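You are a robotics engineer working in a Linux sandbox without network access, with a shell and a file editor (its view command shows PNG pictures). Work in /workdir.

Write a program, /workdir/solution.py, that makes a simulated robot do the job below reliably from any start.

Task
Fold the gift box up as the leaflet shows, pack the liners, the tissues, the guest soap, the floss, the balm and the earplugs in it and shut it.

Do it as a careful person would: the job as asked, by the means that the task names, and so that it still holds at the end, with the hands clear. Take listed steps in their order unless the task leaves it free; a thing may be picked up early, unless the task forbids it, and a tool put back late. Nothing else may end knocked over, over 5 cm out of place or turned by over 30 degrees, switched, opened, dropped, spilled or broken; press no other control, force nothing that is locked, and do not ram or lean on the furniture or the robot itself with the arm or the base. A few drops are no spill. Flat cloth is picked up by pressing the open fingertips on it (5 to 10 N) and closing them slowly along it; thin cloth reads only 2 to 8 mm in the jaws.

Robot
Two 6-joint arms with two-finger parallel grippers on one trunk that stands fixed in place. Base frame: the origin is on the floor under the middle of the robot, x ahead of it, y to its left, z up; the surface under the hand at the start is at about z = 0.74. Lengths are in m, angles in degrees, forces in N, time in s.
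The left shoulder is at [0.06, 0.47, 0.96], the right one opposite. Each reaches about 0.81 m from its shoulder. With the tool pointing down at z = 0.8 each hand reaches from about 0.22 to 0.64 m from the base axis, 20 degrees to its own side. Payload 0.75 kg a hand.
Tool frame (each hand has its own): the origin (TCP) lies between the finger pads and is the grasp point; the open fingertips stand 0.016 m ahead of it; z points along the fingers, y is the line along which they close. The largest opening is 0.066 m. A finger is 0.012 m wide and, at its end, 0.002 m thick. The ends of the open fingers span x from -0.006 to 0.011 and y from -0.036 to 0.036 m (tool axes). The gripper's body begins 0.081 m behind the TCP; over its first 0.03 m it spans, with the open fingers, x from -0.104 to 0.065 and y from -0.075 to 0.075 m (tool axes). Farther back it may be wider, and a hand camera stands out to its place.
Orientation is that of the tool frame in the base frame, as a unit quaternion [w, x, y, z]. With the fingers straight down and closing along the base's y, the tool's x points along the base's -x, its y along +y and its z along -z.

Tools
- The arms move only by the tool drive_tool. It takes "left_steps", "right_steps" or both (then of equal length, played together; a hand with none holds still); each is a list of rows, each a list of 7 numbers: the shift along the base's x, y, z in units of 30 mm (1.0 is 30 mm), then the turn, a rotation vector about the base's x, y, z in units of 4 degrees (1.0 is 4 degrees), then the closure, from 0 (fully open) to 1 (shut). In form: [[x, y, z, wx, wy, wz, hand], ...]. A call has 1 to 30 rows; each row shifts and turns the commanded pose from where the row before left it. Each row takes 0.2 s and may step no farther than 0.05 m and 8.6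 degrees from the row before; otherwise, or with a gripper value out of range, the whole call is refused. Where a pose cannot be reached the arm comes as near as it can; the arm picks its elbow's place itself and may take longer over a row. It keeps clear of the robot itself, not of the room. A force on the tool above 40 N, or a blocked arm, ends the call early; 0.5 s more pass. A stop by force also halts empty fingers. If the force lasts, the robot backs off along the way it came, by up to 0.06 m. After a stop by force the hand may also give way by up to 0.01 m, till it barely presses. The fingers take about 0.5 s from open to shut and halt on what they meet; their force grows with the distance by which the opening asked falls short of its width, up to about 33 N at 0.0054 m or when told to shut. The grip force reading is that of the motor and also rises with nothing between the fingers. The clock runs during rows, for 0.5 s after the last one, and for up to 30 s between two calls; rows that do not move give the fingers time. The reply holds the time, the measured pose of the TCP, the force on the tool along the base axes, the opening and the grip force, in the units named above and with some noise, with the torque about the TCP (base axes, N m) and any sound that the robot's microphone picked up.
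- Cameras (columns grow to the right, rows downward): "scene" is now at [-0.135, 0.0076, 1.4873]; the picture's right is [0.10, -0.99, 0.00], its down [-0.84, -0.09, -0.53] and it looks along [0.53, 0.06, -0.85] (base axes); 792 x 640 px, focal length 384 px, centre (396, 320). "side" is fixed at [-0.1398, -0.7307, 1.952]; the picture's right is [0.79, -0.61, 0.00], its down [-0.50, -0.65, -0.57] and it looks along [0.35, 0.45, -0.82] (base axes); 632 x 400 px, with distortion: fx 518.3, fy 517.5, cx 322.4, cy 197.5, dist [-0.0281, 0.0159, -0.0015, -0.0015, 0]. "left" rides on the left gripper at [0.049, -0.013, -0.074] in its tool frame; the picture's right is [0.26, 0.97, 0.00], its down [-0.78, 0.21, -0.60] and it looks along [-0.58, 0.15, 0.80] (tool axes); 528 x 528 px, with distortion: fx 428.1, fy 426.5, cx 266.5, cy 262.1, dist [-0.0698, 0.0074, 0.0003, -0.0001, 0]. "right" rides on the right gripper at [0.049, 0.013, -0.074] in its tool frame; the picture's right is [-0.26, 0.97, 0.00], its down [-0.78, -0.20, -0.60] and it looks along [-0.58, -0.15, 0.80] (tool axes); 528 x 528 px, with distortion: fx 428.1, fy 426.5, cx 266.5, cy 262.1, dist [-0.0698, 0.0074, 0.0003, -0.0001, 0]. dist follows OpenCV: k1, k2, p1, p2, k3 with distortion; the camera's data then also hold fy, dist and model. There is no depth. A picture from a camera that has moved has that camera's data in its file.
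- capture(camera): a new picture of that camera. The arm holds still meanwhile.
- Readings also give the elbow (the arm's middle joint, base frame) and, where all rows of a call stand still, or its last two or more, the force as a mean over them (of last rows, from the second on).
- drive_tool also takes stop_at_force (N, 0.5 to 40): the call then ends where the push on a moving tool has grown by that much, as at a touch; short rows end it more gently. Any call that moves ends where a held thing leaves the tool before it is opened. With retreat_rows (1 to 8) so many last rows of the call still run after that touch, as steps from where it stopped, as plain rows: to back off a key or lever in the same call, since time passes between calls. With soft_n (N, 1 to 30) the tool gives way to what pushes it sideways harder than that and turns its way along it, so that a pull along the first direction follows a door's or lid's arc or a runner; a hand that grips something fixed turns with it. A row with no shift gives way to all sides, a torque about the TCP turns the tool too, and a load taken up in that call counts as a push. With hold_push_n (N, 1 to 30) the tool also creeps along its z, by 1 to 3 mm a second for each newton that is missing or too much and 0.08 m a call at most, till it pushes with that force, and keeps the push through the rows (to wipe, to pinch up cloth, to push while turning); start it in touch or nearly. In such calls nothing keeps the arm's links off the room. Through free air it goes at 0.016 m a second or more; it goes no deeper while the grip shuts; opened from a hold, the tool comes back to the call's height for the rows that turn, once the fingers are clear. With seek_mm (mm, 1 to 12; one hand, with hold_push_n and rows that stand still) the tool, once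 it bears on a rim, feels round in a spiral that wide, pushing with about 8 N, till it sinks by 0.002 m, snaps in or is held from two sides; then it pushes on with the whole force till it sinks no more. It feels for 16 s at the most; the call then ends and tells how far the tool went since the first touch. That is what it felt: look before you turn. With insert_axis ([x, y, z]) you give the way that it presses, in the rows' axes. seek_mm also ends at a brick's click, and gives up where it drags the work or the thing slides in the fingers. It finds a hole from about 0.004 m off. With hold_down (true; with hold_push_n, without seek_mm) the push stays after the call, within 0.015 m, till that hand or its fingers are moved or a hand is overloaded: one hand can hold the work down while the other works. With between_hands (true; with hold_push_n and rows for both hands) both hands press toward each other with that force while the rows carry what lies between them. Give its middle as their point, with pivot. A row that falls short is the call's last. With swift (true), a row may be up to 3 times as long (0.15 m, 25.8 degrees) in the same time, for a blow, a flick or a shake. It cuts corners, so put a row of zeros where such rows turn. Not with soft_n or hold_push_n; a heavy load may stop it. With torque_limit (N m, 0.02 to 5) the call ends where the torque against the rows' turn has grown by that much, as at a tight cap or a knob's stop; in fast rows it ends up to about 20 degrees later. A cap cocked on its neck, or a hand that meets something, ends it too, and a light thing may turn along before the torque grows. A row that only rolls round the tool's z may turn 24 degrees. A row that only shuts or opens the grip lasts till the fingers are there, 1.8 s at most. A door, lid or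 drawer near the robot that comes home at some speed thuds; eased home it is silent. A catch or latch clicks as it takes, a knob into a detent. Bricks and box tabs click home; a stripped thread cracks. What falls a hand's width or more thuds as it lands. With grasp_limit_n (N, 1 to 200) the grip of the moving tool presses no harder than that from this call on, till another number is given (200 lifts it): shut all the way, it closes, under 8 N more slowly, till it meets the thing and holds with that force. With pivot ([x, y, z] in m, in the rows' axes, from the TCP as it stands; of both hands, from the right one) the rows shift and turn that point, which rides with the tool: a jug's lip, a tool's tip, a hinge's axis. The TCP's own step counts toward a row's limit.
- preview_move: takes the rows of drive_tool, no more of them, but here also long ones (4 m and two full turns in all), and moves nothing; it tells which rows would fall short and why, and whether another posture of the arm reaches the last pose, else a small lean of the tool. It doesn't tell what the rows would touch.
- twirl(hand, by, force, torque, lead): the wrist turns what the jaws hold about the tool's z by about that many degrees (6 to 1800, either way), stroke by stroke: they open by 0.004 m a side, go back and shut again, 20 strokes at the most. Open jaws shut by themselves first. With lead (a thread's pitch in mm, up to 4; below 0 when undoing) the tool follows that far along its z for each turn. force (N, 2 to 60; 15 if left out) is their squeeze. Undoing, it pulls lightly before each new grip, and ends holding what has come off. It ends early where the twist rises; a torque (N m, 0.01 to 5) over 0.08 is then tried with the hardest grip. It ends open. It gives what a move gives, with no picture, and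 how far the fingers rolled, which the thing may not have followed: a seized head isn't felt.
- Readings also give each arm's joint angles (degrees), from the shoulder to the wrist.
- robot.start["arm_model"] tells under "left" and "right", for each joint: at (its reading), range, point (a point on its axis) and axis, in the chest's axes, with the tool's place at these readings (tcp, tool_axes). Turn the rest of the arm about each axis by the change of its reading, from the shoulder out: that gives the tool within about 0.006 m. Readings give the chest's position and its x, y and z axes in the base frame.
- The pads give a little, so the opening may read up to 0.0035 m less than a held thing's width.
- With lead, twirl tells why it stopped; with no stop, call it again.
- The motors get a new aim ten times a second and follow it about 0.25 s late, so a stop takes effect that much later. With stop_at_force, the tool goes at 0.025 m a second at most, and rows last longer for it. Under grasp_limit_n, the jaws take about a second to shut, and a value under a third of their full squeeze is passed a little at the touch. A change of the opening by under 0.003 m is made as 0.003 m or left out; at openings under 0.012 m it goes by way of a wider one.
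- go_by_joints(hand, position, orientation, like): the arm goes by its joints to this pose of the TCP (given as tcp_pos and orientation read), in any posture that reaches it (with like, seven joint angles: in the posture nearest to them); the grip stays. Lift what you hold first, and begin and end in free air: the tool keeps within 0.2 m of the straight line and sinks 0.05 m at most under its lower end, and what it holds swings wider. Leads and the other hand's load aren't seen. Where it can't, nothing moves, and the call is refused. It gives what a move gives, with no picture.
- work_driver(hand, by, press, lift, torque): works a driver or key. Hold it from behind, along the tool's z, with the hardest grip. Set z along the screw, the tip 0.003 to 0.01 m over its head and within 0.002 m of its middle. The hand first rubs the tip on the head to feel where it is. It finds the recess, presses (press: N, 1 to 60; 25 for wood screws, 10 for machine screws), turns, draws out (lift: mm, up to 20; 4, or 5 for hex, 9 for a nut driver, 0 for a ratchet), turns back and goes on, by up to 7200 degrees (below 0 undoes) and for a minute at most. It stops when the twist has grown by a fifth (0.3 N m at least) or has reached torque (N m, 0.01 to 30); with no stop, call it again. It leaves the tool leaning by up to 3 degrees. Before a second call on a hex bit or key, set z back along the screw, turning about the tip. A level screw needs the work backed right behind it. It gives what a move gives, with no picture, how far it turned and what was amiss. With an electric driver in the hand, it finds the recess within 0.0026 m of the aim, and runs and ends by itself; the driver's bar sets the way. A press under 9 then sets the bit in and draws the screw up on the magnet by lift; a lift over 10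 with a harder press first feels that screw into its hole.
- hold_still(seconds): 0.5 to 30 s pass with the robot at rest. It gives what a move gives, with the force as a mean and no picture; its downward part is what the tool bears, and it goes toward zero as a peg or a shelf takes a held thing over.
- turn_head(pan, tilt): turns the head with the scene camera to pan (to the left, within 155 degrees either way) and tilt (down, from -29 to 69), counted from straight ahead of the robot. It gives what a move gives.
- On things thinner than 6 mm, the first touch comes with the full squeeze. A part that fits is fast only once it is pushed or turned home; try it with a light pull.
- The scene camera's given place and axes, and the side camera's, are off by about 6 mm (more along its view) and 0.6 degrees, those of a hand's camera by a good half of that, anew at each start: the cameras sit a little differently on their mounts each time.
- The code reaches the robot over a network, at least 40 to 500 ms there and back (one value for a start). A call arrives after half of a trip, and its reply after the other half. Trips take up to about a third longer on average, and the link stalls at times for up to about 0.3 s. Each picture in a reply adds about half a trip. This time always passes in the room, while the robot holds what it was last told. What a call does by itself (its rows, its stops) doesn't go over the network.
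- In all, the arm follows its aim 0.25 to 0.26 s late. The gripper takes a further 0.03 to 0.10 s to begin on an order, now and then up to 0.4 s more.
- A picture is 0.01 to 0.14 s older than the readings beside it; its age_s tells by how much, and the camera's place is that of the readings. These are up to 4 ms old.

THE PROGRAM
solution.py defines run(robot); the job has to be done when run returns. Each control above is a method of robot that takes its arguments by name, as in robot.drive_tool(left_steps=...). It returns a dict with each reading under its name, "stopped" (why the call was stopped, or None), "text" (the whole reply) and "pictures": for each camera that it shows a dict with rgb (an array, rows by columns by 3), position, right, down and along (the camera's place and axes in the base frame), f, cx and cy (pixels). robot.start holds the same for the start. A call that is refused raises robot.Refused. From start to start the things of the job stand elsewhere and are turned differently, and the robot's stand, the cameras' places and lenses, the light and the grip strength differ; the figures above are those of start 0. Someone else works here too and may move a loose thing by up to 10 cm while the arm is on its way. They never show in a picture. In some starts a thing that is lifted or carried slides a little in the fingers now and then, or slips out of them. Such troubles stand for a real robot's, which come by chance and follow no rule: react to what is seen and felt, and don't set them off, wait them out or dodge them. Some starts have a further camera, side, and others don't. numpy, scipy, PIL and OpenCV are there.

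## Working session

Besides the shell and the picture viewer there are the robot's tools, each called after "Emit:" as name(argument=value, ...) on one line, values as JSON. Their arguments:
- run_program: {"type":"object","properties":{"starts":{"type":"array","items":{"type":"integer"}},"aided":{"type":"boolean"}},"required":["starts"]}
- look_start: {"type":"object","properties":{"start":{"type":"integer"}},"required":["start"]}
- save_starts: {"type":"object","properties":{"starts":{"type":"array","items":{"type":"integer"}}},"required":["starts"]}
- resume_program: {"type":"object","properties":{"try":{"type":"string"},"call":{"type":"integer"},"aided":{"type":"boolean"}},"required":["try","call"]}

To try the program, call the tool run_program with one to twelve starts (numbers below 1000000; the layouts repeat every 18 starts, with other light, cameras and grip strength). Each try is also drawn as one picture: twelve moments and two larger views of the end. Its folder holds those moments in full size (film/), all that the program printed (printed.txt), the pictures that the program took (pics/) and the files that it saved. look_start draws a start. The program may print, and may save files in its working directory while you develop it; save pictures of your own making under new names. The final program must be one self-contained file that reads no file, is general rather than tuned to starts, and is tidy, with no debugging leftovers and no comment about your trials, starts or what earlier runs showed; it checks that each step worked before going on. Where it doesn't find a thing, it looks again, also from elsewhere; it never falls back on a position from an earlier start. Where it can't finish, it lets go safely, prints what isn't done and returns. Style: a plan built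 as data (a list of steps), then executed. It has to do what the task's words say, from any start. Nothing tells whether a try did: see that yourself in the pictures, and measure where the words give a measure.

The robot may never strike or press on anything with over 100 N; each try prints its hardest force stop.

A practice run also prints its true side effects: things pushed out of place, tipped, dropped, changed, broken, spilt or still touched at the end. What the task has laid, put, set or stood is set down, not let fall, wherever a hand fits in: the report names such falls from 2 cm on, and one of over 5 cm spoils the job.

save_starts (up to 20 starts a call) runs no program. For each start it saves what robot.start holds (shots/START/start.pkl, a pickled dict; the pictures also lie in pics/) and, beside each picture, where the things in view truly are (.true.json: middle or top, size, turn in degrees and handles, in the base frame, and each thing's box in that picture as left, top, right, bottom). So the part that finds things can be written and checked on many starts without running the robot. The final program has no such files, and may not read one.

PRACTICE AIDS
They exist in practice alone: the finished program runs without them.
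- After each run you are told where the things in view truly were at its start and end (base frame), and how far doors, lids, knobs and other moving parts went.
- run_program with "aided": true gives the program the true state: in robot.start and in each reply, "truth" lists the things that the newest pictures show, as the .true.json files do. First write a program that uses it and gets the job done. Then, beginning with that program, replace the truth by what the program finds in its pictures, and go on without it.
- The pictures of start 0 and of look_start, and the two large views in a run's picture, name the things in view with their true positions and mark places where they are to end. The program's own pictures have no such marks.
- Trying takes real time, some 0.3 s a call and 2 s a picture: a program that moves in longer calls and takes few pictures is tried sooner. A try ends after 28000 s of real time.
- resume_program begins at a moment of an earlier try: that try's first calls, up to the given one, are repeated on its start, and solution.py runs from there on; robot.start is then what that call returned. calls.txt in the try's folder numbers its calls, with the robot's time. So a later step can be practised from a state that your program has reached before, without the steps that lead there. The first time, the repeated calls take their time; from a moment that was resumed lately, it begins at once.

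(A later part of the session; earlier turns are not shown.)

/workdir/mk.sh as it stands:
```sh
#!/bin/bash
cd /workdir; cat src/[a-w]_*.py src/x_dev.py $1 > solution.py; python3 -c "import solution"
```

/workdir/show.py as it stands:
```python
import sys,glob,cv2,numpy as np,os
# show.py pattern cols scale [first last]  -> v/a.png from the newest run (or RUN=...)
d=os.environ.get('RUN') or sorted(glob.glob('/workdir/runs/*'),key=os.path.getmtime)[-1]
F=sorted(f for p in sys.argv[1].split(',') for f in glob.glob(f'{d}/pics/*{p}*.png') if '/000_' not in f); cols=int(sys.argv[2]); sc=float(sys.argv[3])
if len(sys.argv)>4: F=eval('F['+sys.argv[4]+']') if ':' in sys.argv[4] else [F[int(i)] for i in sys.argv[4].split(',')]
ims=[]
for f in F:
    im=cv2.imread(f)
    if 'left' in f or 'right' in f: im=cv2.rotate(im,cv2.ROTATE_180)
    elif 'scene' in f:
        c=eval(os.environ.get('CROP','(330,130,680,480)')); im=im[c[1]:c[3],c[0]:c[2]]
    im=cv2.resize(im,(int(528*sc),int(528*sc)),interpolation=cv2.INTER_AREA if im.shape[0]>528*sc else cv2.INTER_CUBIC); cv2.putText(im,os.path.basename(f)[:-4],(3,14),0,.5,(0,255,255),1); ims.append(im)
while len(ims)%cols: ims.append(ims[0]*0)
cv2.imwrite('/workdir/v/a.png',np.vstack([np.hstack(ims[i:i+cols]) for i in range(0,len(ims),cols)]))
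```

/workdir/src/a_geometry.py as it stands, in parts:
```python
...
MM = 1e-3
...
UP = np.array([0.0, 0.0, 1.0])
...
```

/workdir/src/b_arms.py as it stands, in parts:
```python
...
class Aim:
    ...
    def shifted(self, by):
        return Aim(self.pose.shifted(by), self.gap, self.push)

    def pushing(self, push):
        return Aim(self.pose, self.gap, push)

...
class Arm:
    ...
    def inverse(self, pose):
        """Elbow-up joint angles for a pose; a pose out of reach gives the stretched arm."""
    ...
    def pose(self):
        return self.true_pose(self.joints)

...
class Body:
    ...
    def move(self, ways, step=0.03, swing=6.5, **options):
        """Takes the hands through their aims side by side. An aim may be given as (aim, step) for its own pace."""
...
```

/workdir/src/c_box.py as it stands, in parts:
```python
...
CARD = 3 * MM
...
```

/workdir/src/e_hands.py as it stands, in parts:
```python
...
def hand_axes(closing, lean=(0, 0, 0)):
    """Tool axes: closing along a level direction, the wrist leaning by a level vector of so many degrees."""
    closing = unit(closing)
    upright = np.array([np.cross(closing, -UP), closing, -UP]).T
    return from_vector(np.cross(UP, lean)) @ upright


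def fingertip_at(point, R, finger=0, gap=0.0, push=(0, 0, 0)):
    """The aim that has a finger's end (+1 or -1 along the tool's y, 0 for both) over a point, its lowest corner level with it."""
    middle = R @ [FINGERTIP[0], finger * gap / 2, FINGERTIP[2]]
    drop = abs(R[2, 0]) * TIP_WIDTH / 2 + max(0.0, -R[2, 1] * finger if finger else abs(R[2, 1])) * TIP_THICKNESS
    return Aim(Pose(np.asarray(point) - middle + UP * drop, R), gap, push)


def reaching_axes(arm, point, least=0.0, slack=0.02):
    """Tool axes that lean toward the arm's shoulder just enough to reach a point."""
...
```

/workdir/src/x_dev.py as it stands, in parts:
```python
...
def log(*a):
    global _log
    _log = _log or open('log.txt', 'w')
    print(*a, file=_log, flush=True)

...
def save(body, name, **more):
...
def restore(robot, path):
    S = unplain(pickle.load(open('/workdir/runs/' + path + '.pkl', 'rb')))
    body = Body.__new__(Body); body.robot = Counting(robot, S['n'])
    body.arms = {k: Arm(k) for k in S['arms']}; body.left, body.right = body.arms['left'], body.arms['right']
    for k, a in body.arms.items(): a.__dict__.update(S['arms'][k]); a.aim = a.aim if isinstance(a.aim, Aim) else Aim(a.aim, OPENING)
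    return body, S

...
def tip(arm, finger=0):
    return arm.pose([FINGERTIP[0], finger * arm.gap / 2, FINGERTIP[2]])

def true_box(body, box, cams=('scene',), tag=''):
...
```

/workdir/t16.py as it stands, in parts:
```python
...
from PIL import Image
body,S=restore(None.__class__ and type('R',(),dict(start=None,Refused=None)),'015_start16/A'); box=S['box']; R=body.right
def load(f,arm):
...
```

Emit:
resume_program(try="015_start16", call=50, aided=true)

```text
start 16: the program ran to its end; ended at 98 s after 15 calls; force stops 0; side effects: care box is still touched; picture: runs/017_start16/film.png
truly, at the start (base frame, m): gift box middle [0.339, -0.138, 0.741], turned -178.0 degrees; liners middle [0.446, 0.136, 0.757], turned -178.0 degrees; gift box inside top [0.339, -0.139, 0.743], turned -178.0 degrees; tissues middle [0.365, 0.212, 0.757], turned -174.0 degrees; guest soap middle [0.444, 0.214, 0.754], turned 178.0 degrees; floss middle [0.29, 0.132, 0.752], turned 87.0 degrees; balm middle [0.368, 0.134, 0.753], turned 102.0 degrees; earplugs middle [0.288, 0.21, 0.756], turned -176.0 degrees; gift box front wall middle [0.336, -0.036, 0.741], turned to -0.0 degrees (shut 90.0, open 0.0); gift box wall top middle [0.336, -0.008, 0.741], turned to -0.0 degrees (shut 90.0, open 0.0); gift box inner wall middle [0.335, 0.02, 0.741], turned to -0.0 degrees (shut 90.0, open 0.0); gift box left front ear middle [0.463, -0.032, 0.741], turned to -0.0 degrees (shut 90.0, open 0.0); goods tray middle [0.367, 0.173, 0.746], turned 92.0 degrees; gift box right front ear middle [0.21, -0.039, 0.741], turned to -0.0 degrees (shut 90.0, open 0.0); gift box left side middle [0.466, -0.134, 0.741], turned to 0.0 degrees (shut 90.0, open 0.0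); gift box right side middle [0.213, -0.141, 0.741], turned to 0.0 degrees (shut 90.0, open 0.0)
truly, at the end (base frame, m): gift box middle [0.327, -0.236, 0.741], turned -179.0 degrees; liners middle [0.446, 0.136, 0.757], turned -178.0 degrees; gift box inside top [0.327, -0.238, 0.743], turned -179.0 degrees; guest soap middle [0.444, 0.214, 0.754], turned 178.0 degrees; floss middle [0.29, 0.132, 0.752], turned 87.0 degrees; balm middle [0.368, 0.134, 0.753], turned 102.0 degrees; earplugs middle [0.288, 0.21, 0.756], turned -176.0 degrees; gift box front wall middle [0.326, -0.134, 0.742], turned to 0.1 degrees (shut 90.0, open 0.0); gift box wall top middle [0.326, -0.106, 0.742], turned to -0.1 degrees (shut 90.0, open 0.0); gift box left front ear middle [0.452, -0.132, 0.745], turned to 0.0 degrees (shut 90.0, open 0.0); gift box left side middle [0.454, -0.235, 0.745], turned to 9.1 degrees (shut 90.0, open 0.0); gift box inner wall middle [0.326, -0.078, 0.742], turned to 0.1 degrees (shut 90.0, open 0.0); gift box right front ear middle [0.2, -0.135, 0.742], turned to 0.1 degrees (shut 90.0, open 0.0); gift box right side middle [0.201, -0.238, 0.742], turned to 0.1 degrees (shut 90.0, open 0.0); gift box left back ear middle [0.454, -0.336, 0.745], turned to 0.1 degrees (shut 90.0, open 0.0); gift box back wall middle [0.328, -0.338, 0.741], turned to 0.0 degrees (shut 90.0, open 0.0)
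truly, parts that move: gift box front wall turns from 90 (shut) to 0 (open) degrees: -0 at the start, -0 to 0.1 on the way, 0.1 at the end; gift box wall top turns from 90 (shut) to 0 (open) degrees: -0 at the start, -0.1 to -0 on the way, -0.1 at the end; gift box inner wall turns from 90 (shut) to 0 (open) degrees: -0 at the start, -0 to 0.2 on the way, 0.1 at the end; gift box left front ear turns from 90 (shut) to 0 (open) degrees: -0 at the start, -0 to -0 on the way, 0 at the end; gift box right front ear turns from 90 (shut) to 0 (open) degrees: -0 at the start, -0 to 0.1 on the way, 0.1 at the end; gift box left side turns from 90 (shut) to 0 (open) degrees: 0 at the start, 0 to 18.5 on the way, 9.1 at the end; gift box right side turns from 90 (shut) to 0 (open) degrees: 0 at the start, 0 to 0.1 on the way, 0.1 at the end; gift box lid flap turns from 90 (shut) to 0 (open) degrees: 0 at the start, 0 to 0.2 on the way, 0.2 at the end
```

```bash
cd /workdir && ./lg
```

```text
hold L [-1.9 -2.4 -0.4] [-2.8  6.6 16.4] R [ 1.6  0.5 -0. ] [ 2.   1.6 -6.8] tip [  -9.8 -171.7  104.2] 0.0
push L [-1.8 -2.5 -0.5] [ 1.3 -4.6 18.7] R [-3.4  1.1 -0. ] [13.4  3.  -1.8] tip [148.6  56.    0.1] 45.2
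push L [-3.1 -3.2 -0.4] [ 1.5 -3.3 17. ] R [-2.5  0.6 -0.1] [22.4  7.8 -2.8] tip [146.5  55.4   0.1] 46.0
push L [-4.5 -3.7 -0.2] [-1.8  0.6 14.4] R [-1.9  0.1  0.1] [22.2  7.6 -2.9] tip [144.6  55.    0.2] 46.0
 call 55 box [ 331.  -234.6] 0.7 tilt 0 {}
lift L [-5.9 -4.3 -0.3] [-1.4  1.3 16.5] R [-3.3 -0.1 -0.8] [20.2  6.  -7.9] tip [142.6  54.7   8.1] 45.9
 call 57 box [ 329.8 -234.9] 0.9 tilt 0 {'side+': 8.9}
lift L [-7.  -4.8 -0.7] [-3.3  0.7 17.6] R [-4.3 -1.1 -1.2] [16.8  3.3 -6.9] tip [139.6  53.7  16.2] 46.1
 call 59 box [ 327.6 -235.9] 0.6 tilt 0 {'side+': 18.5}
lift L [-7.9 -5.2 -0.5] [-2.   1.3 16.2] R [-14.4   6.1  -5.7] [10.1  7.3 -4.7] tip [120.   61.4  26.7] 44.6
 call 61 box [ 327.  -236.1] 0.6 tilt 0 {'side+': 9.1}
lift L [-7.9 -5.3 -0.5] [-3.   0.8 16.6] R [-12.6   3.3  -9.6] [12.1  8.  -4.4] tip [108.5  58.5  34.4] 44.6
 call 63 box [ 327.2 -236.1] 0.6 tilt 0 {'side+': 9.1}
rel L [-7.8 -5.4 -0.5] [-2.8  0.8 15.9] R [ 0.1 -0.7 -0.5] [-12.6  -8.2   1.7] tip [136.1  54.2  39.7] 44.6
 call 65 box [ 327.2 -236.1] 0.6 tilt 0 {'side+': 9.1}
saved lifted at call 65
```

```bash
cd /workdir && cat > exp.py <<'EOF'
def press(body, arm, point, force, R=None):
    aim = fingertip_at(point, reaching_axes(arm, point, 15) if R is None else R)
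    return [aim.shifted(UP * .08), (aim.shifted(UP * .01), .02), (aim, .004), aim.shifted(-UP*.001).pushing(-UP * force)]

def run(robot):
    body,S=restore(robot,'015_start16/A'); box=S['box']; R=body.right; L=body.left
    def st(tag):
        log(tag,'L',(L.pose.p-L.aim.pose.p)/MM,L.force,'R',(R.pose.p-R.aim.pose.p)/MM,R.force,'tip',box.pose.inverse()(tip(R,1))/MM,round(R.gap/MM,1))
    body.move({L:press(body,L,box.pose([0,.06,CARD]),14)}); st('hold'); hold=L.aim
    s=1; out=box.pose.R[:,0]*s; Rm=hand_axes(box.pose.R[:,0],out*2); g=.05; off=np.zeros(3)
    def edge(a,r=50.5,N=0,T=0,y=.055,D=0,below=0):
        c,n=np.cos(np.radians(a)),np.sin(np.radians(a)); rad=out*c+UP*n; tan=-out*n+UP*c
        return fingertip_at(box.pose([s*.1015,y,CARD/2])+rad*r*MM-tan*CARD/2+off-UP*below*MM,Rm,s,g,-rad*N+tan*T-UP*D)
    def both(aims,**k):
        body.move({R:aims,L:[hold.pushing(hold.push-0.8*(a[0] if isinstance(a,tuple) else a).push*[1,1,0]) for a in aims]},**k)
    N=12
    body.move({R:[edge(0,58).shifted(UP*.08),(edge(0,58).shifted(UP*.01),.02),(edge(0,58,D=4),.004),(edge(0,N=3,D=4),.003)]}); both([edge(0,N=N,D=4)]); st('push')
    for k in range(2):
        off+=out*(out@(R.pose.p-R.aim.pose.p)); both([edge(0,N=N,D=4)]); st('push')
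    for a0,a1 in ((0,15),(15,30),(30,45)):
        both([edge(a,N=N,T=min(a/16,1)*4.5) for a in np.arange(a0,a1+.1,2.5)]); st('lift'); true_box(body,box,('right',))
    both([edge(45,N=5),edge(35,N=2),edge(30,58)],step=.004); st('rel'); box=true_box(body,box,('scene',)); off*=0
    a0=box.folds['side+']
    both([edge(a0,58,y=0,below=12)]+[edge(a,N=3,T=4.5,y=0,below=12) for a in np.arange(a0,76,5)],step=.005); st('face'); true_box(body,box,('right',))
    def wall(a,z=.036):
        return fingertip_at(box.pose([s*(.1015+(z-CARD/2)/np.tan(np.radians(a))+.0025),0,z]),Rm,s,g,-out*6)
    for a in (95,106):
        both([wall(a)],step=.004); st('wall'); true_box(body,box,('right',))
        both([wall(a).shifted(out*.022).pushing((0,0,0))],step=.006); true_box(body,box,('right',))
    body.move({R:[R.aim.shifted(UP*.1)]}); box=true_box(body,box,('right','scene'))
    save(body,'side',box=box)
EOF
./mk.sh exp.py
```

```text
(no output)
```

Emit:
resume_program(try="015_start16", call=50, aided=true)

```text
start 16: the program ran to its end; ended at 113 s after 26 calls; force stops 0; side effects: care box is still touched; picture: runs/018_start16/film.png
truly, at the start (base frame, m): gift box middle [0.339, -0.138, 0.741], turned -178.0 degrees; liners middle [0.446, 0.136, 0.757], turned -178.0 degrees; gift box inside top [0.339, -0.139, 0.743], turned -178.0 degrees; tissues middle [0.365, 0.212, 0.757], turned -174.0 degrees; guest soap middle [0.444, 0.214, 0.754], turned 178.0 degrees; floss middle [0.29, 0.132, 0.752], turned 87.0 degrees; balm middle [0.368, 0.134, 0.753], turned 102.0 degrees; earplugs middle [0.288, 0.21, 0.756], turned -176.0 degrees; gift box front wall middle [0.336, -0.036, 0.741], turned to -0.0 degrees (shut 90.0, open 0.0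); gift box wall top middle [0.336, -0.008, 0.741], turned to -0.0 degrees (shut 90.0, open 0.0); gift box inner wall middle [0.335, 0.02, 0.741], turned to -0.0 degrees (shut 90.0, open 0.0); gift box left front ear middle [0.463, -0.032, 0.741], turned to -0.0 degrees (shut 90.0, open 0.0); goods tray middle [0.367, 0.173, 0.746], turned 92.0 degrees; gift box right front ear middle [0.21, -0.039, 0.741], turned to -0.0 degrees (shut 90.0, open 0.0); gift box left side middle [0.466, -0.134, 0.741], turned to 0.0 degrees (shut 90.0, open 0.0); gift box right side middle [0.213, -0.141, 0.741], turned to 0.0 degrees (shut 90.0, open 0.0)
truly, at the end (base frame, m): gift box middle [0.34, -0.23, 0.741], turned 178.0 degrees; liners middle [0.446, 0.136, 0.757], turned -178.0 degrees; gift box inside top [0.34, -0.232, 0.743], turned 178.0 degrees; guest soap middle [0.444, 0.214, 0.754], turned 178.0 degrees; floss middle [0.29, 0.132, 0.752], turned 87.0 degrees; balm middle [0.368, 0.134, 0.753], turned 102.0 degrees; earplugs middle [0.288, 0.21, 0.756], turned -176.0 degrees; gift box front wall middle [0.343, -0.129, 0.742], turned to 0.2 degrees (shut 90.0, open 0.0); gift box wall top middle [0.344, -0.1, 0.742], turned to -0.1 degrees (shut 90.0, open 0.0); gift box inner wall middle [0.345, -0.072, 0.742], turned to 0.1 degrees (shut 90.0, open 0.0); gift box left front ear middle [0.462, -0.132, 0.759], turned to 0.0 degrees (shut 90.0, open 0.0); gift box right front ear middle [0.217, -0.123, 0.742], turned to 0.1 degrees (shut 90.0, open 0.0); gift box left side middle [0.459, -0.235, 0.76], turned to 45.8 degrees (shut 90.0, open 0.0); gift box right side middle [0.213, -0.226, 0.742], turned to 0.1 degrees (shut 90.0, open 0.0); gift box back wall middle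 [0.336, -0.332, 0.741], turned to -0.0 degrees (shut 90.0, open 0.0); gift box left back ear middle [0.455, -0.336, 0.759], turned to 0.0 degrees (shut 90.0, open 0.0)
truly, parts that move: gift box front wall turns from 90 (shut) to 0 (open) degrees: -0 at the start, -0 to 0.2 on the way, 0.2 at the end; gift box wall top turns from 90 (shut) to 0 (open) degrees: -0 at the start, -0.1 to -0 on the way, -0.1 at the end; gift box inner wall turns from 90 (shut) to 0 (open) degrees: -0 at the start, -0 to 0.2 on the way, 0.1 at the end; gift box left front ear turns from 90 (shut) to 0 (open) degrees: -0 at the start, -0 to -0 on the way, 0 at the end; gift box right front ear turns from 90 (shut) to 0 (open) degrees: -0 at the start, -0 to 0.1 on the way, 0.1 at the end; gift box left side turns from 90 (shut) to 0 (open) degrees: 0 at the start, 0 to 93 on the way, 45.8 at the end; gift box right side turns from 90 (shut) to 0 (open) degrees: 0 at the start, 0 to 0.2 on the way, 0.1 at the end; gift box lid flap turns from 90 (shut) to 0 (open) degrees: 0 at the start, 0 to 0.2 on the way, 0.2 at the end
```

```bash
cd /workdir && ./lg; python3 show.py right 5 0.55
```

```text
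hold L [-2.6 -3.2 -0.4] [-5.9 12.2 15.1] R [ 1.6  0.5 -0. ] [ 2.   1.6 -6.8] tip [  -9.8 -171.7  104.2] 0.0
push L [-2.2 -3.1 -0.6] [-10.7   3.1  16.4] R [-4.   1.9  0.5] [14.5  5.2 -0.6] tip [148.1  56.9   0.3] 50.4
push L [-2.2 -3.2 -0.5] [-12.    3.   16.2] R [-0.9  1.7  0.7] [24.4 10.  -4.4] tip [147.8  56.7   0.7] 51.5
push L [-2.2 -3.2 -0.5] [-11.9   2.6  16.2] R [-0.2  1.7  1.4] [25.1 10.2 -4.4] tip [147.7  56.8   1.4] 51.7
lift L [-1.8 -3.2 -0.5] [-17.5  14.1  16.8] R [-0.9  1.5  2.6] [22.2  7.6 -6.2] tip [145.6  56.5  15.7] 51.4
 call 57 box [ 333.8 -232.9] 0.5 tilt 0 {'side+': 17.5}
lift L [ 9.4  1.4 -0.3] [-10.7   7.6  14.6] R [-15.7   6.4  -6.7] [10.2  7.4 -5.6] tip [124.4  61.8  17.8] 49.6
 call 59 box [ 344. -229.] 0.0 tilt 0 {'side+': 4.9}
lift L [ 9.9  1.4 -0.5] [-3.  -5.4 14.2] R [-17.    3.8  -9.7] [11.5  8.6 -5.9] tip [115.4  59.1  25.4] 49.6
 call 61 box [ 344.2 -229. ] 0.0 tilt 0 {'side+': 4.9}
rel L [ 9.4  1.2 -0.2] [-0.3  5.9 13.9] R [-0.7 -0.2 -1.1] [-11.4  -7.7   1.5] tip [146.5  54.8  28. ] 49.6
 call 63 box [ 344.3 -229. ] 0.1 tilt 0 {'side+': 4.9}
face L [ 7.  -0.  -0.3] [-8.1 11.8 15.5] R [ 2.6 -0.7  3.9] [16.2  4.5 -1.3] tip [119.2  -0.7  42. ] 50.5
 call 65 box [ 339.7 -230.2] -1.9 tilt 0 {'side+': 61.0}
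wall L [ 7.1 -0.1 -0.5] [ 2.7 -8.3 15.9] R [-0.8  1.2  2.1] [15.1  5.6 -2.3] tip [100.2   1.2  38.2] 50.1
 call 67 box [ 339.7 -230.2] -2.0 tilt 0 {'side+': 84.0}
 call 69 box [ 339.7 -230.2] -1.9 tilt 0 {'side+': 57.2}
wall L [ 7.  -0.  -0.4] [  5.8 -16.7  14.3] R [-0.8  1.   2.4] [14.1  5.2 -1.9] tip [93.4  0.9 38.5] 50.2
 call 71 box [ 339.7 -230.3] -2.0 tilt 0 {'side+': 93.0}
 call 73 box [ 339.8 -230.2] -1.9 tilt 0 {'side+': 65.2}
 call 76 box [ 339.7 -230.3] -2.0 tilt 0 {'side+': 45.8}
saved side at call 76
```

View /workdir/v/a.png

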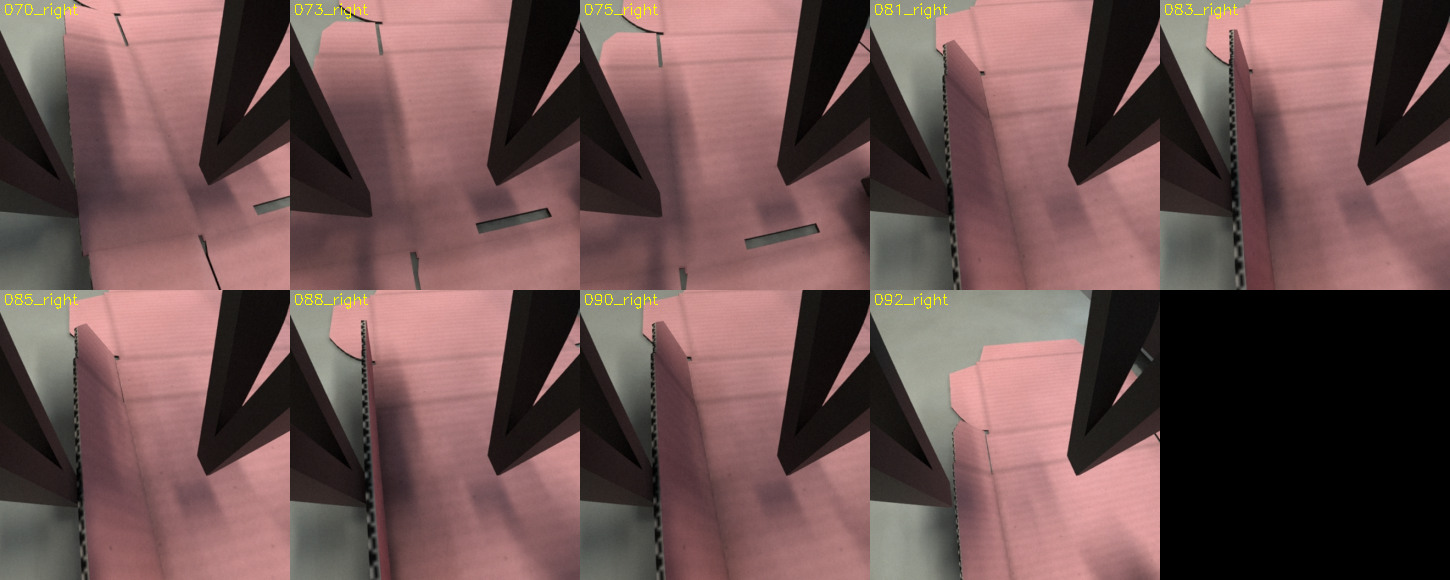

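```bash
cd /workdir && cat > exp.py <<'EOF'
def run(robot):
    body,S=restore(robot,'018_start16/side'); box=S['box']; R=body.right; L=body.left
    s=1; out=box.pose.R[:,0]*s; Rm=hand_axes(box.pose.R[:,0],out*14); g=.0
    def wall(a,r=.042,f=6):
        c,n=np.cos(np.radians(a)),np.sin(np.radians(a)); rad=out*c+UP*n; tan=-out*n+UP*c
        return fingertip_at(box.pose([s*.1015,-.055,CARD/2])+rad*r-tan*.003,hand_axes(box.pose.R[:,0],out*np.interp(a,[40,100,160],[16,16,5])),0,g,tan*f)
    def tb(tag): 
        true_box(body,box,('scene',),tag); log('     ',R.force,(R.pose.p-R.aim.pose.p)/MM)
    body.robot.hold_still(seconds=10); tb('rested')
    last=45
    for a,wait in ((90,0),(90,10),(115,0),(115,10),(140,0),(165,0),(178,5)):
        p=wall(last-12,f=0)
        body.move({R:[fingertip_at(box.pose([.16,-.055,.09]),Rm),p.shifted(out*.015)]+[(wall(b),.006) for b in np.arange(a,last-10,-6)[::-1]]}); tb('at %d'%a)
        if wait: body.robot.hold_still(seconds=wait); tb('waited')
        body.move({R:[(wall(b,f=0),.01) for b in np.arange(a,min(last,a-40)-20,-8)]+[wall(30,f=0).shifted(out*.02+UP*.02)]}); body.move({R:[R.aim.shifted(UP*.06)]})
        last=true_box(body,box,('scene',),'released').folds['side+']
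    body.robot.hold_still(seconds=30); tb('rested')
EOF
./mk.sh exp.py
```

```text
(no output)
```

Emit:
resume_program(try="018_start16", call=76, aided=true)

```text
start 16: the program ran to its end; ended at 252 s after 45 calls; force stops 0; side effects: care box is still touched; picture: runs/019_start16/film.png
truly, at the start (base frame, m): gift box middle [0.339, -0.138, 0.741], turned -178.0 degrees; liners middle [0.446, 0.136, 0.757], turned -178.0 degrees; gift box inside top [0.339, -0.139, 0.743], turned -178.0 degrees; tissues middle [0.365, 0.212, 0.757], turned -174.0 degrees; guest soap middle [0.444, 0.214, 0.754], turned 178.0 degrees; floss middle [0.29, 0.132, 0.752], turned 87.0 degrees; balm middle [0.368, 0.134, 0.753], turned 102.0 degrees; earplugs middle [0.288, 0.21, 0.756], turned -176.0 degrees; gift box front wall middle [0.336, -0.036, 0.741], turned to -0.0 degrees (shut 90.0, open 0.0); gift box wall top middle [0.336, -0.008, 0.741], turned to -0.0 degrees (shut 90.0, open 0.0); gift box inner wall middle [0.335, 0.02, 0.741], turned to -0.0 degrees (shut 90.0, open 0.0); gift box left front ear middle [0.463, -0.032, 0.741], turned to -0.0 degrees (shut 90.0, open 0.0); goods tray middle [0.367, 0.173, 0.746], turned 92.0 degrees; gift box right front ear middle [0.21, -0.039, 0.741], turned to -0.0 degrees (shut 90.0, open 0.0); gift box left side middle [0.466, -0.134, 0.741], turned to 0.0 degrees (shut 90.0, open 0.0); gift box right side middle [0.213, -0.141, 0.741], turned to 0.0 degrees (shut 90.0, open 0.0)
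truly, at the end (base frame, m): gift box middle [0.335, -0.231, 0.741], turned 177.0 degrees; liners middle [0.446, 0.136, 0.757], turned -178.0 degrees; gift box inside top [0.335, -0.233, 0.743], turned 177.0 degrees; guest soap middle [0.444, 0.214, 0.754], turned 178.0 degrees; floss middle [0.29, 0.132, 0.752], turned 87.0 degrees; balm middle [0.368, 0.134, 0.753], turned 102.0 degrees; earplugs middle [0.288, 0.21, 0.756], turned -176.0 degrees; gift box front wall middle [0.34, -0.129, 0.742], turned to 0.1 degrees (shut 90.0, open 0.0); gift box wall top middle [0.342, -0.101, 0.742], turned to -0.1 degrees (shut 90.0, open 0.0); gift box inner wall middle [0.344, -0.073, 0.742], turned to 0.1 degrees (shut 90.0, open 0.0); gift box left side middle [0.435, -0.237, 0.767], turned to 93.4 degrees (shut 90.0, open 0.0); gift box left back ear middle [0.447, -0.332, 0.768], turned to -39.7 degrees (shut 90.0, open 0.0); gift box left front ear middle [0.459, -0.142, 0.768], turned to -39.7 degrees (shut 90.0, open 0.0); gift box right front ear middle [0.214, -0.122, 0.742], turned to 0.0 degrees (shut 90.0, open 0.0); gift box right side middle [0.208, -0.224, 0.742], turned to 0.1 degrees (shut 90.0, open 0.0); gift box back wall middle [0.329, -0.333, 0.741], turned to 0.0 degrees (shut 90.0, open 0.0)
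truly, parts that move: gift box front wall turns from 90 (shut) to 0 (open) degrees: -0 at the start, -0 to 0.2 on the way, 0.1 at the end; gift box wall top turns from 90 (shut) to 0 (open) degrees: -0 at the start, -0.1 to -0 on the way, -0.1 at the end; gift box inner wall turns from 90 (shut) to 0 (open) degrees: -0 at the start, -0 to 0.2 on the way, 0.1 at the end; gift box left front ear turns from 90 (shut) to 0 (open) degrees: -0 at the start, -75 to -0 on the way, -39.7 at the end; gift box right front ear turns from 90 (shut) to 0 (open) degrees: -0 at the start, -0 to 0.1 on the way, 0 at the end; gift box left side turns from 90 (shut) to 0 (open) degrees: 0 at the start, 0 to 159.9 on the way, 93.4 at the end; gift box right side turns from 90 (shut) to 0 (open) degrees: 0 at the start, 0 to 0.2 on the way, 0.1 at the end; gift box lid flap turns from 90 (shut) to 0 (open) degrees: 0 at the start, 0 to 0.2 on the way, 0.2 at the end
```

```bash
cd /workdir && ./lg
```

```text
rested call 78 box [ 339.3 -230.2] -2.0 tilt 0 {'side+': 45.8}
      [-0.8 -0.2 -6.1] [ 0.4 -1.7  0. ]
at 90 call 80 box [ 339.4 -230.3] -2.0 tilt 0 {'side+': 89.9}
      [15.4  5.  -4. ] [-3.4  2.1 -0. ]
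released call 83 box [ 338.9 -230.3] -2.2 tilt 0 {'side+': 36.5}
at 90 call 85 box [ 339.  -230.1] -2.2 tilt 0 {'side+': 86.7}
      [14.9  3.7 -1.7] [-1.6  2.4  2.1]
waited call 87 box [ 338.2 -230.1] -2.2 tilt 0 {'side+': 87.6}
      [14.9  3.7 -1.7] [-1.6  2.4  2.1]
released call 90 box [ 337.9 -230.2] -2.3 tilt 0 {'side+': 47.6}
at 115 call 92 box [ 337.  -230.3] -2.7 tilt 0 {'side+': 109.2}
      [13.6  4.4  0.5] [-2.4  2.2 -0.2]
released call 95 box [ 336.8 -230.8] -2.7 tilt 0 {'side+': 55.9}
at 115 call 97 box [ 336.9 -230.6] -2.8 tilt 0 {'side+': 109.6}
      [14.2  4.7  0. ] [-3.3  1.3  0.4]
waited call 99 box [ 335.8 -230.8] -3.1 tilt 0 {'side+': 109.4}
      [14.2  4.7  0. ] [-3.3  1.3  0.4]
released call 102 box [ 335.7 -230.8] -3.1 tilt 0 {'side+': 64.0}
at 140 call 104 box [ 335.8 -230.7] -3.1 tilt 0 {'side+': 132.5}
      [11.5  4.2  0.4] [-2.5  1.3  0.5]
released call 107 box [ 335.7 -230.8] -3.1 tilt 0 {'side+': 70.9}
at 165 call 109 box [ 335.3 -230.7] -3.0 tilt 0 {'back ear+': -14.5, 'side+': 142.4, 'front ear+': -14.6}
      [ 5.7  0.  20.4] [5.5 0.8 8.5]
released call 112 box [ 335.3 -230.8] -3.1 tilt 0 {'front ear+': -6.2, 'back ear+': -6.2, 'side+': 78.5}
at 178 call 114 box [ 335.3 -230.7] -3.0 tilt 0 {'back ear+': -25.7, 'side+': 146.3, 'front ear+': -25.7}
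      [ 2.6 -1.9 27.7] [ 8.7  1.8 13.2]
waited call 116 box [ 335.3 -230.8] -3.1 tilt 0 {'back ear+': -75.0, 'side+': 159.9, 'front ear+': -75.0}
      [ 2.6 -1.9 27.7] [ 8.7  1.8 13.2]
released call 119 box [ 334.9 -231. ] -3.2 tilt 0 {'back ear+': -39.7, 'side+': 93.5, 'front ear+': -39.7}
rested call 121 box [ 334.8 -231. ] -3.2 tilt 0 {'side+': 93.4, 'back ear+': -39.7, 'front ear+': -39.7}
      [-1.7 -0.3 -6.5] [-0.8 -1.   0.9]
```

```bash
cd /workdir && cat > exp.py <<'EOF'
def run(robot):
    body,S=restore(robot,'018_start16/side'); box=S['box']; R=body.right; L=body.left
    s=1; out=box.pose.R[:,0]*s; Rm=hand_axes(box.pose.R[:,0],out*14); g=.0
    def wall(a,r=.042,f=4):
        c,n=np.cos(np.radians(a)),np.sin(np.radians(a)); rad=out*c+UP*n; tan=-out*n+UP*c
        return fingertip_at(box.pose([s*.1015,-.055,CARD/2])+rad*r-tan*.003,hand_axes(box.pose.R[:,0],out*np.interp(a,[40,100,160],[16,16,5])),0,g,tan*f)
    def tb(tag): 
        true_box(body,box,('scene',),tag)
    last=45
    for a,wait in ((140,0),(140,0),(140,3),(140,10),(140,30),(140,60)):
        p=wall(last-12,f=0)
        body.move({R:[fingertip_at(box.pose([.165,-.055,.08]),Rm),fingertip_at(box.pose([.165,-.055,.035]),Rm),p.shifted(out*.005)]+[(wall(b),.012) for b in np.arange(a,last-10,-10)[::-1]]})
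        if wait: tb('at %d'%a)
        for k in range(0,wait,30): body.robot.hold_still(seconds=min(wait,30))
        body.move({R:[(wall(b,f=0),.012) for b in np.arange(a,45,-12)]+[fingertip_at(box.pose([.165,-.055,.035]),Rm),fingertip_at(box.pose([.165,-.055,.08]),Rm)]})
        last=true_box(body,box,('scene',),'released after %d'%wait).folds['side+']
    body.robot.hold_still(seconds=30); tb('rested'); save(body,'side',box=true_box(body,box))
EOF
./mk.sh exp.py
```

```text
(no output)
```

Emit:
resume_program(try="018_start16", call=76, aided=true)

```text
start 16: the program ran to its end; ended at 292 s after 30 calls; force stops 0; side effects: care box is still touched; picture: runs/020_start16/film.png
truly, at the start (base frame, m): gift box middle [0.339, -0.138, 0.741], turned -178.0 degrees; liners middle [0.446, 0.136, 0.757], turned -178.0 degrees; gift box inside top [0.339, -0.139, 0.743], turned -178.0 degrees; tissues middle [0.365, 0.212, 0.757], turned -174.0 degrees; guest soap middle [0.444, 0.214, 0.754], turned 178.0 degrees; floss middle [0.29, 0.132, 0.752], turned 87.0 degrees; balm middle [0.368, 0.134, 0.753], turned 102.0 degrees; earplugs middle [0.288, 0.21, 0.756], turned -176.0 degrees; gift box front wall middle [0.336, -0.036, 0.741], turned to -0.0 degrees (shut 90.0, open 0.0); gift box wall top middle [0.336, -0.008, 0.741], turned to -0.0 degrees (shut 90.0, open 0.0); gift box inner wall middle [0.335, 0.02, 0.741], turned to -0.0 degrees (shut 90.0, open 0.0); gift box left front ear middle [0.463, -0.032, 0.741], turned to -0.0 degrees (shut 90.0, open 0.0); goods tray middle [0.367, 0.173, 0.746], turned 92.0 degrees; gift box right front ear middle [0.21, -0.039, 0.741], turned to -0.0 degrees (shut 90.0, open 0.0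); gift box left side middle [0.466, -0.134, 0.741], turned to 0.0 degrees (shut 90.0, open 0.0); gift box right side middle [0.213, -0.141, 0.741], turned to 0.0 degrees (shut 90.0, open 0.0)
truly, at the end (base frame, m): gift box middle [0.335, -0.231, 0.741], turned 177.0 degrees; liners middle [0.446, 0.136, 0.757], turned -178.0 degrees; gift box inside top [0.335, -0.233, 0.743], turned 177.0 degrees; tissues middle [0.365, 0.212, 0.757], turned -174.0 degrees; guest soap middle [0.444, 0.214, 0.754], turned 178.0 degrees; floss middle [0.29, 0.132, 0.752], turned 87.0 degrees; balm middle [0.368, 0.134, 0.753], turned 102.0 degrees; earplugs middle [0.288, 0.21, 0.756], turned -176.0 degrees; gift box front wall middle [0.34, -0.129, 0.742], turned to 0.1 degrees (shut 90.0, open 0.0); gift box wall top middle [0.342, -0.101, 0.742], turned to -0.1 degrees (shut 90.0, open 0.0); gift box inner wall middle [0.343, -0.073, 0.742], turned to 0.1 degrees (shut 90.0, open 0.0); gift box left front ear middle [0.447, -0.134, 0.766], turned to -0.1 degrees (shut 90.0, open 0.0); gift box left back ear middle [0.436, -0.337, 0.766], turned to 0.0 degrees (shut 90.0, open 0.0); gift box left side middle [0.442, -0.236, 0.766], turned to 77.6 degrees (shut 90.0, open 0.0); gift box right front ear middle [0.214, -0.122, 0.742], turned to 0.0 degrees (shut 90.0, open 0.0); gift box right side middle [0.208, -0.224, 0.742], turned to 0.1 degrees (shut 90.0, open 0.0)
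truly, parts that move: gift box front wall turns from 90 (shut) to 0 (open) degrees: -0 at the start, -0 to 0.2 on the way, 0.1 at the end; gift box wall top turns from 90 (shut) to 0 (open) degrees: -0 at the start, -0.1 to -0 on the way, -0.1 at the end; gift box inner wall turns from 90 (shut) to 0 (open) degrees: -0 at the start, -0 to 0.1 on the way, 0.1 at the end; gift box left front ear turns from 90 (shut) to 0 (open) degrees: -0 at the start, -0.1 to -0 on the way, -0.1 at the end; gift box right front ear turns from 90 (shut) to 0 (open) degrees: -0 at the start, -0 to 0.1 on the way, 0 at the end; gift box left side turns from 90 (shut) to 0 (open) degrees: 0 at the start, 0 to 133.5 on the way, 77.6 at the end; gift box right side turns from 90 (shut) to 0 (open) degrees: 0 at the start, 0 to 0.1 on the way, 0.1 at the end; gift box back wall turns from 90 (shut) to 0 (open) degrees: -0 at the start, -0 to -0 on the way, 0 at the end
```

```bash
cd /workdir && ./lg; python3 - <<'EOF'
from PIL import Image
import glob
im=Image.open('/workdir/start0/pics/000_scene.png'); print(glob.glob('/workdir/pics/*'), glob.glob('/workdir/v/*'))
EOF
```

```text
released after 0 call 79 box [ 338.8 -230.2] -2.3 tilt 0 {'side+': 67.2}
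released after 0 call 82 box [ 338.7 -230.2] -2.4 tilt 0 {'side+': 70.6}
at 140 call 84 box [ 338.4 -230.2] -2.5 tilt 0 {'side+': 133.0}
released after 3 call 87 box [ 338.1 -230.2] -2.4 tilt 0 {'side+': 77.0}
at 140 call 89 box [ 338.1 -230.3] -2.2 tilt 0 {'side+': 132.0}
released after 10 call 92 box [ 337.7 -230.2] -2.4 tilt 0 {'side+': 77.6}
at 140 call 94 box [ 337.7 -230.2] -2.4 tilt 0 {'side+': 130.2}
released after 30 call 97 box [ 336.2 -230.1] -2.8 tilt 0 {'side+': 77.6}
at 140 call 99 box [ 336.2 -230.2] -2.9 tilt 0 {'side+': 127.2}
released after 60 call 103 box [ 335.  -230.7] -3.0 tilt 0 {'side+': 77.6}
rested call 105 box [ 335.  -230.7] -3.0 tilt 0 {'side+': 77.6}
 call 106 box [ 335.  -230.7] -3.0 tilt 0 {'side+': 77.6}
saved side at call 106
[] ['/workdir/v/a.png', '/workdir/v/b.png']
```

```bash
cd /workdir && cat show.py && ls runs/020_start16 runs/020_start16/pics | tail -12 && cat runs/020_start16/pics/$(ls runs/020_start16/pics | grep json | tail -1) | head -c 600
```

```text
import sys,glob,cv2,numpy as np,os
# show.py pattern cols scale [first last]  -> v/a.png from the newest run (or RUN=...)
d=os.environ.get('RUN') or sorted(glob.glob('/workdir/runs/*'),key=os.path.getmtime)[-1]
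F=sorted(f for p in sys.argv[1].split(',') for f in glob.glob(f'{d}/pics/*{p}*.png') if '/000_' not in f); cols=int(sys.argv[2]); sc=float(sys.argv[3])
if len(sys.argv)>4: F=eval('F['+sys.argv[4]+']') if ':' in sys.argv[4] else [F[int(i)] for i in sys.argv[4].split(',')]
ims=[]
for f in F:
    im=cv2.imread(f)
    if 'left' in f or 'right' in f: im=cv2.rotate(im,cv2.ROTATE_180)
    elif 'scene' in f:
        c=eval(os.environ.get('CROP','(330,130,680,480)')); im=im[c[1]:c[3],c[0]:c[2]]
    im=cv2.resize(im,(int(528*sc),int(528*sc)),interpolation=cv2.INTER_AREA if im.shape[0]>528*sc else cv2.INTER_CUBIC); cv2.putText(im,os.path.basename(f)[:-4],(3,14),0,.5,(0,255,255),1); ims.append(im)
while len(ims)%cols: ims.append(ims[0]*0)
cv2.imwrite('/workdir/v/a.png',np.vstack([np.hstack(ims[i:i+cols]) for i in range(0,len(ims),cols)]))
116_scene.json
116_scene.png
120_scene.json
120_scene.png
122_scene.json
122_scene.png
128_scene.json
128_scene.png
131_scene.json
131_scene.png
132_scene.json
132_scene.png
{"position": [-0.1408, 0.0092, 1.4821], "right": [0.1345, -0.9909, 0.0001], "down": [-0.8751, -0.1188, -0.4691], "along": [0.4649, 0.063, -0.8831], "f": 358.3, "cx": 396.0, "cy": 320.0, "age_s": 0.088}
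```

```bash
cd /workdir && python3 - <<'EOF'
import glob,cv2,numpy as np
f=sorted(glob.glob('runs/020_start16/pics/*_scene.png'))
a=[cv2.resize(cv2.imread(x)[130:430,380:720],None,fx=2,fy=2,interpolation=cv2.INTER_CUBIC) for x in (f[-4],f[-1])]
cv2.imwrite('v/a.png',np.hstack(a))
EOF
```

```text
(no output)
```

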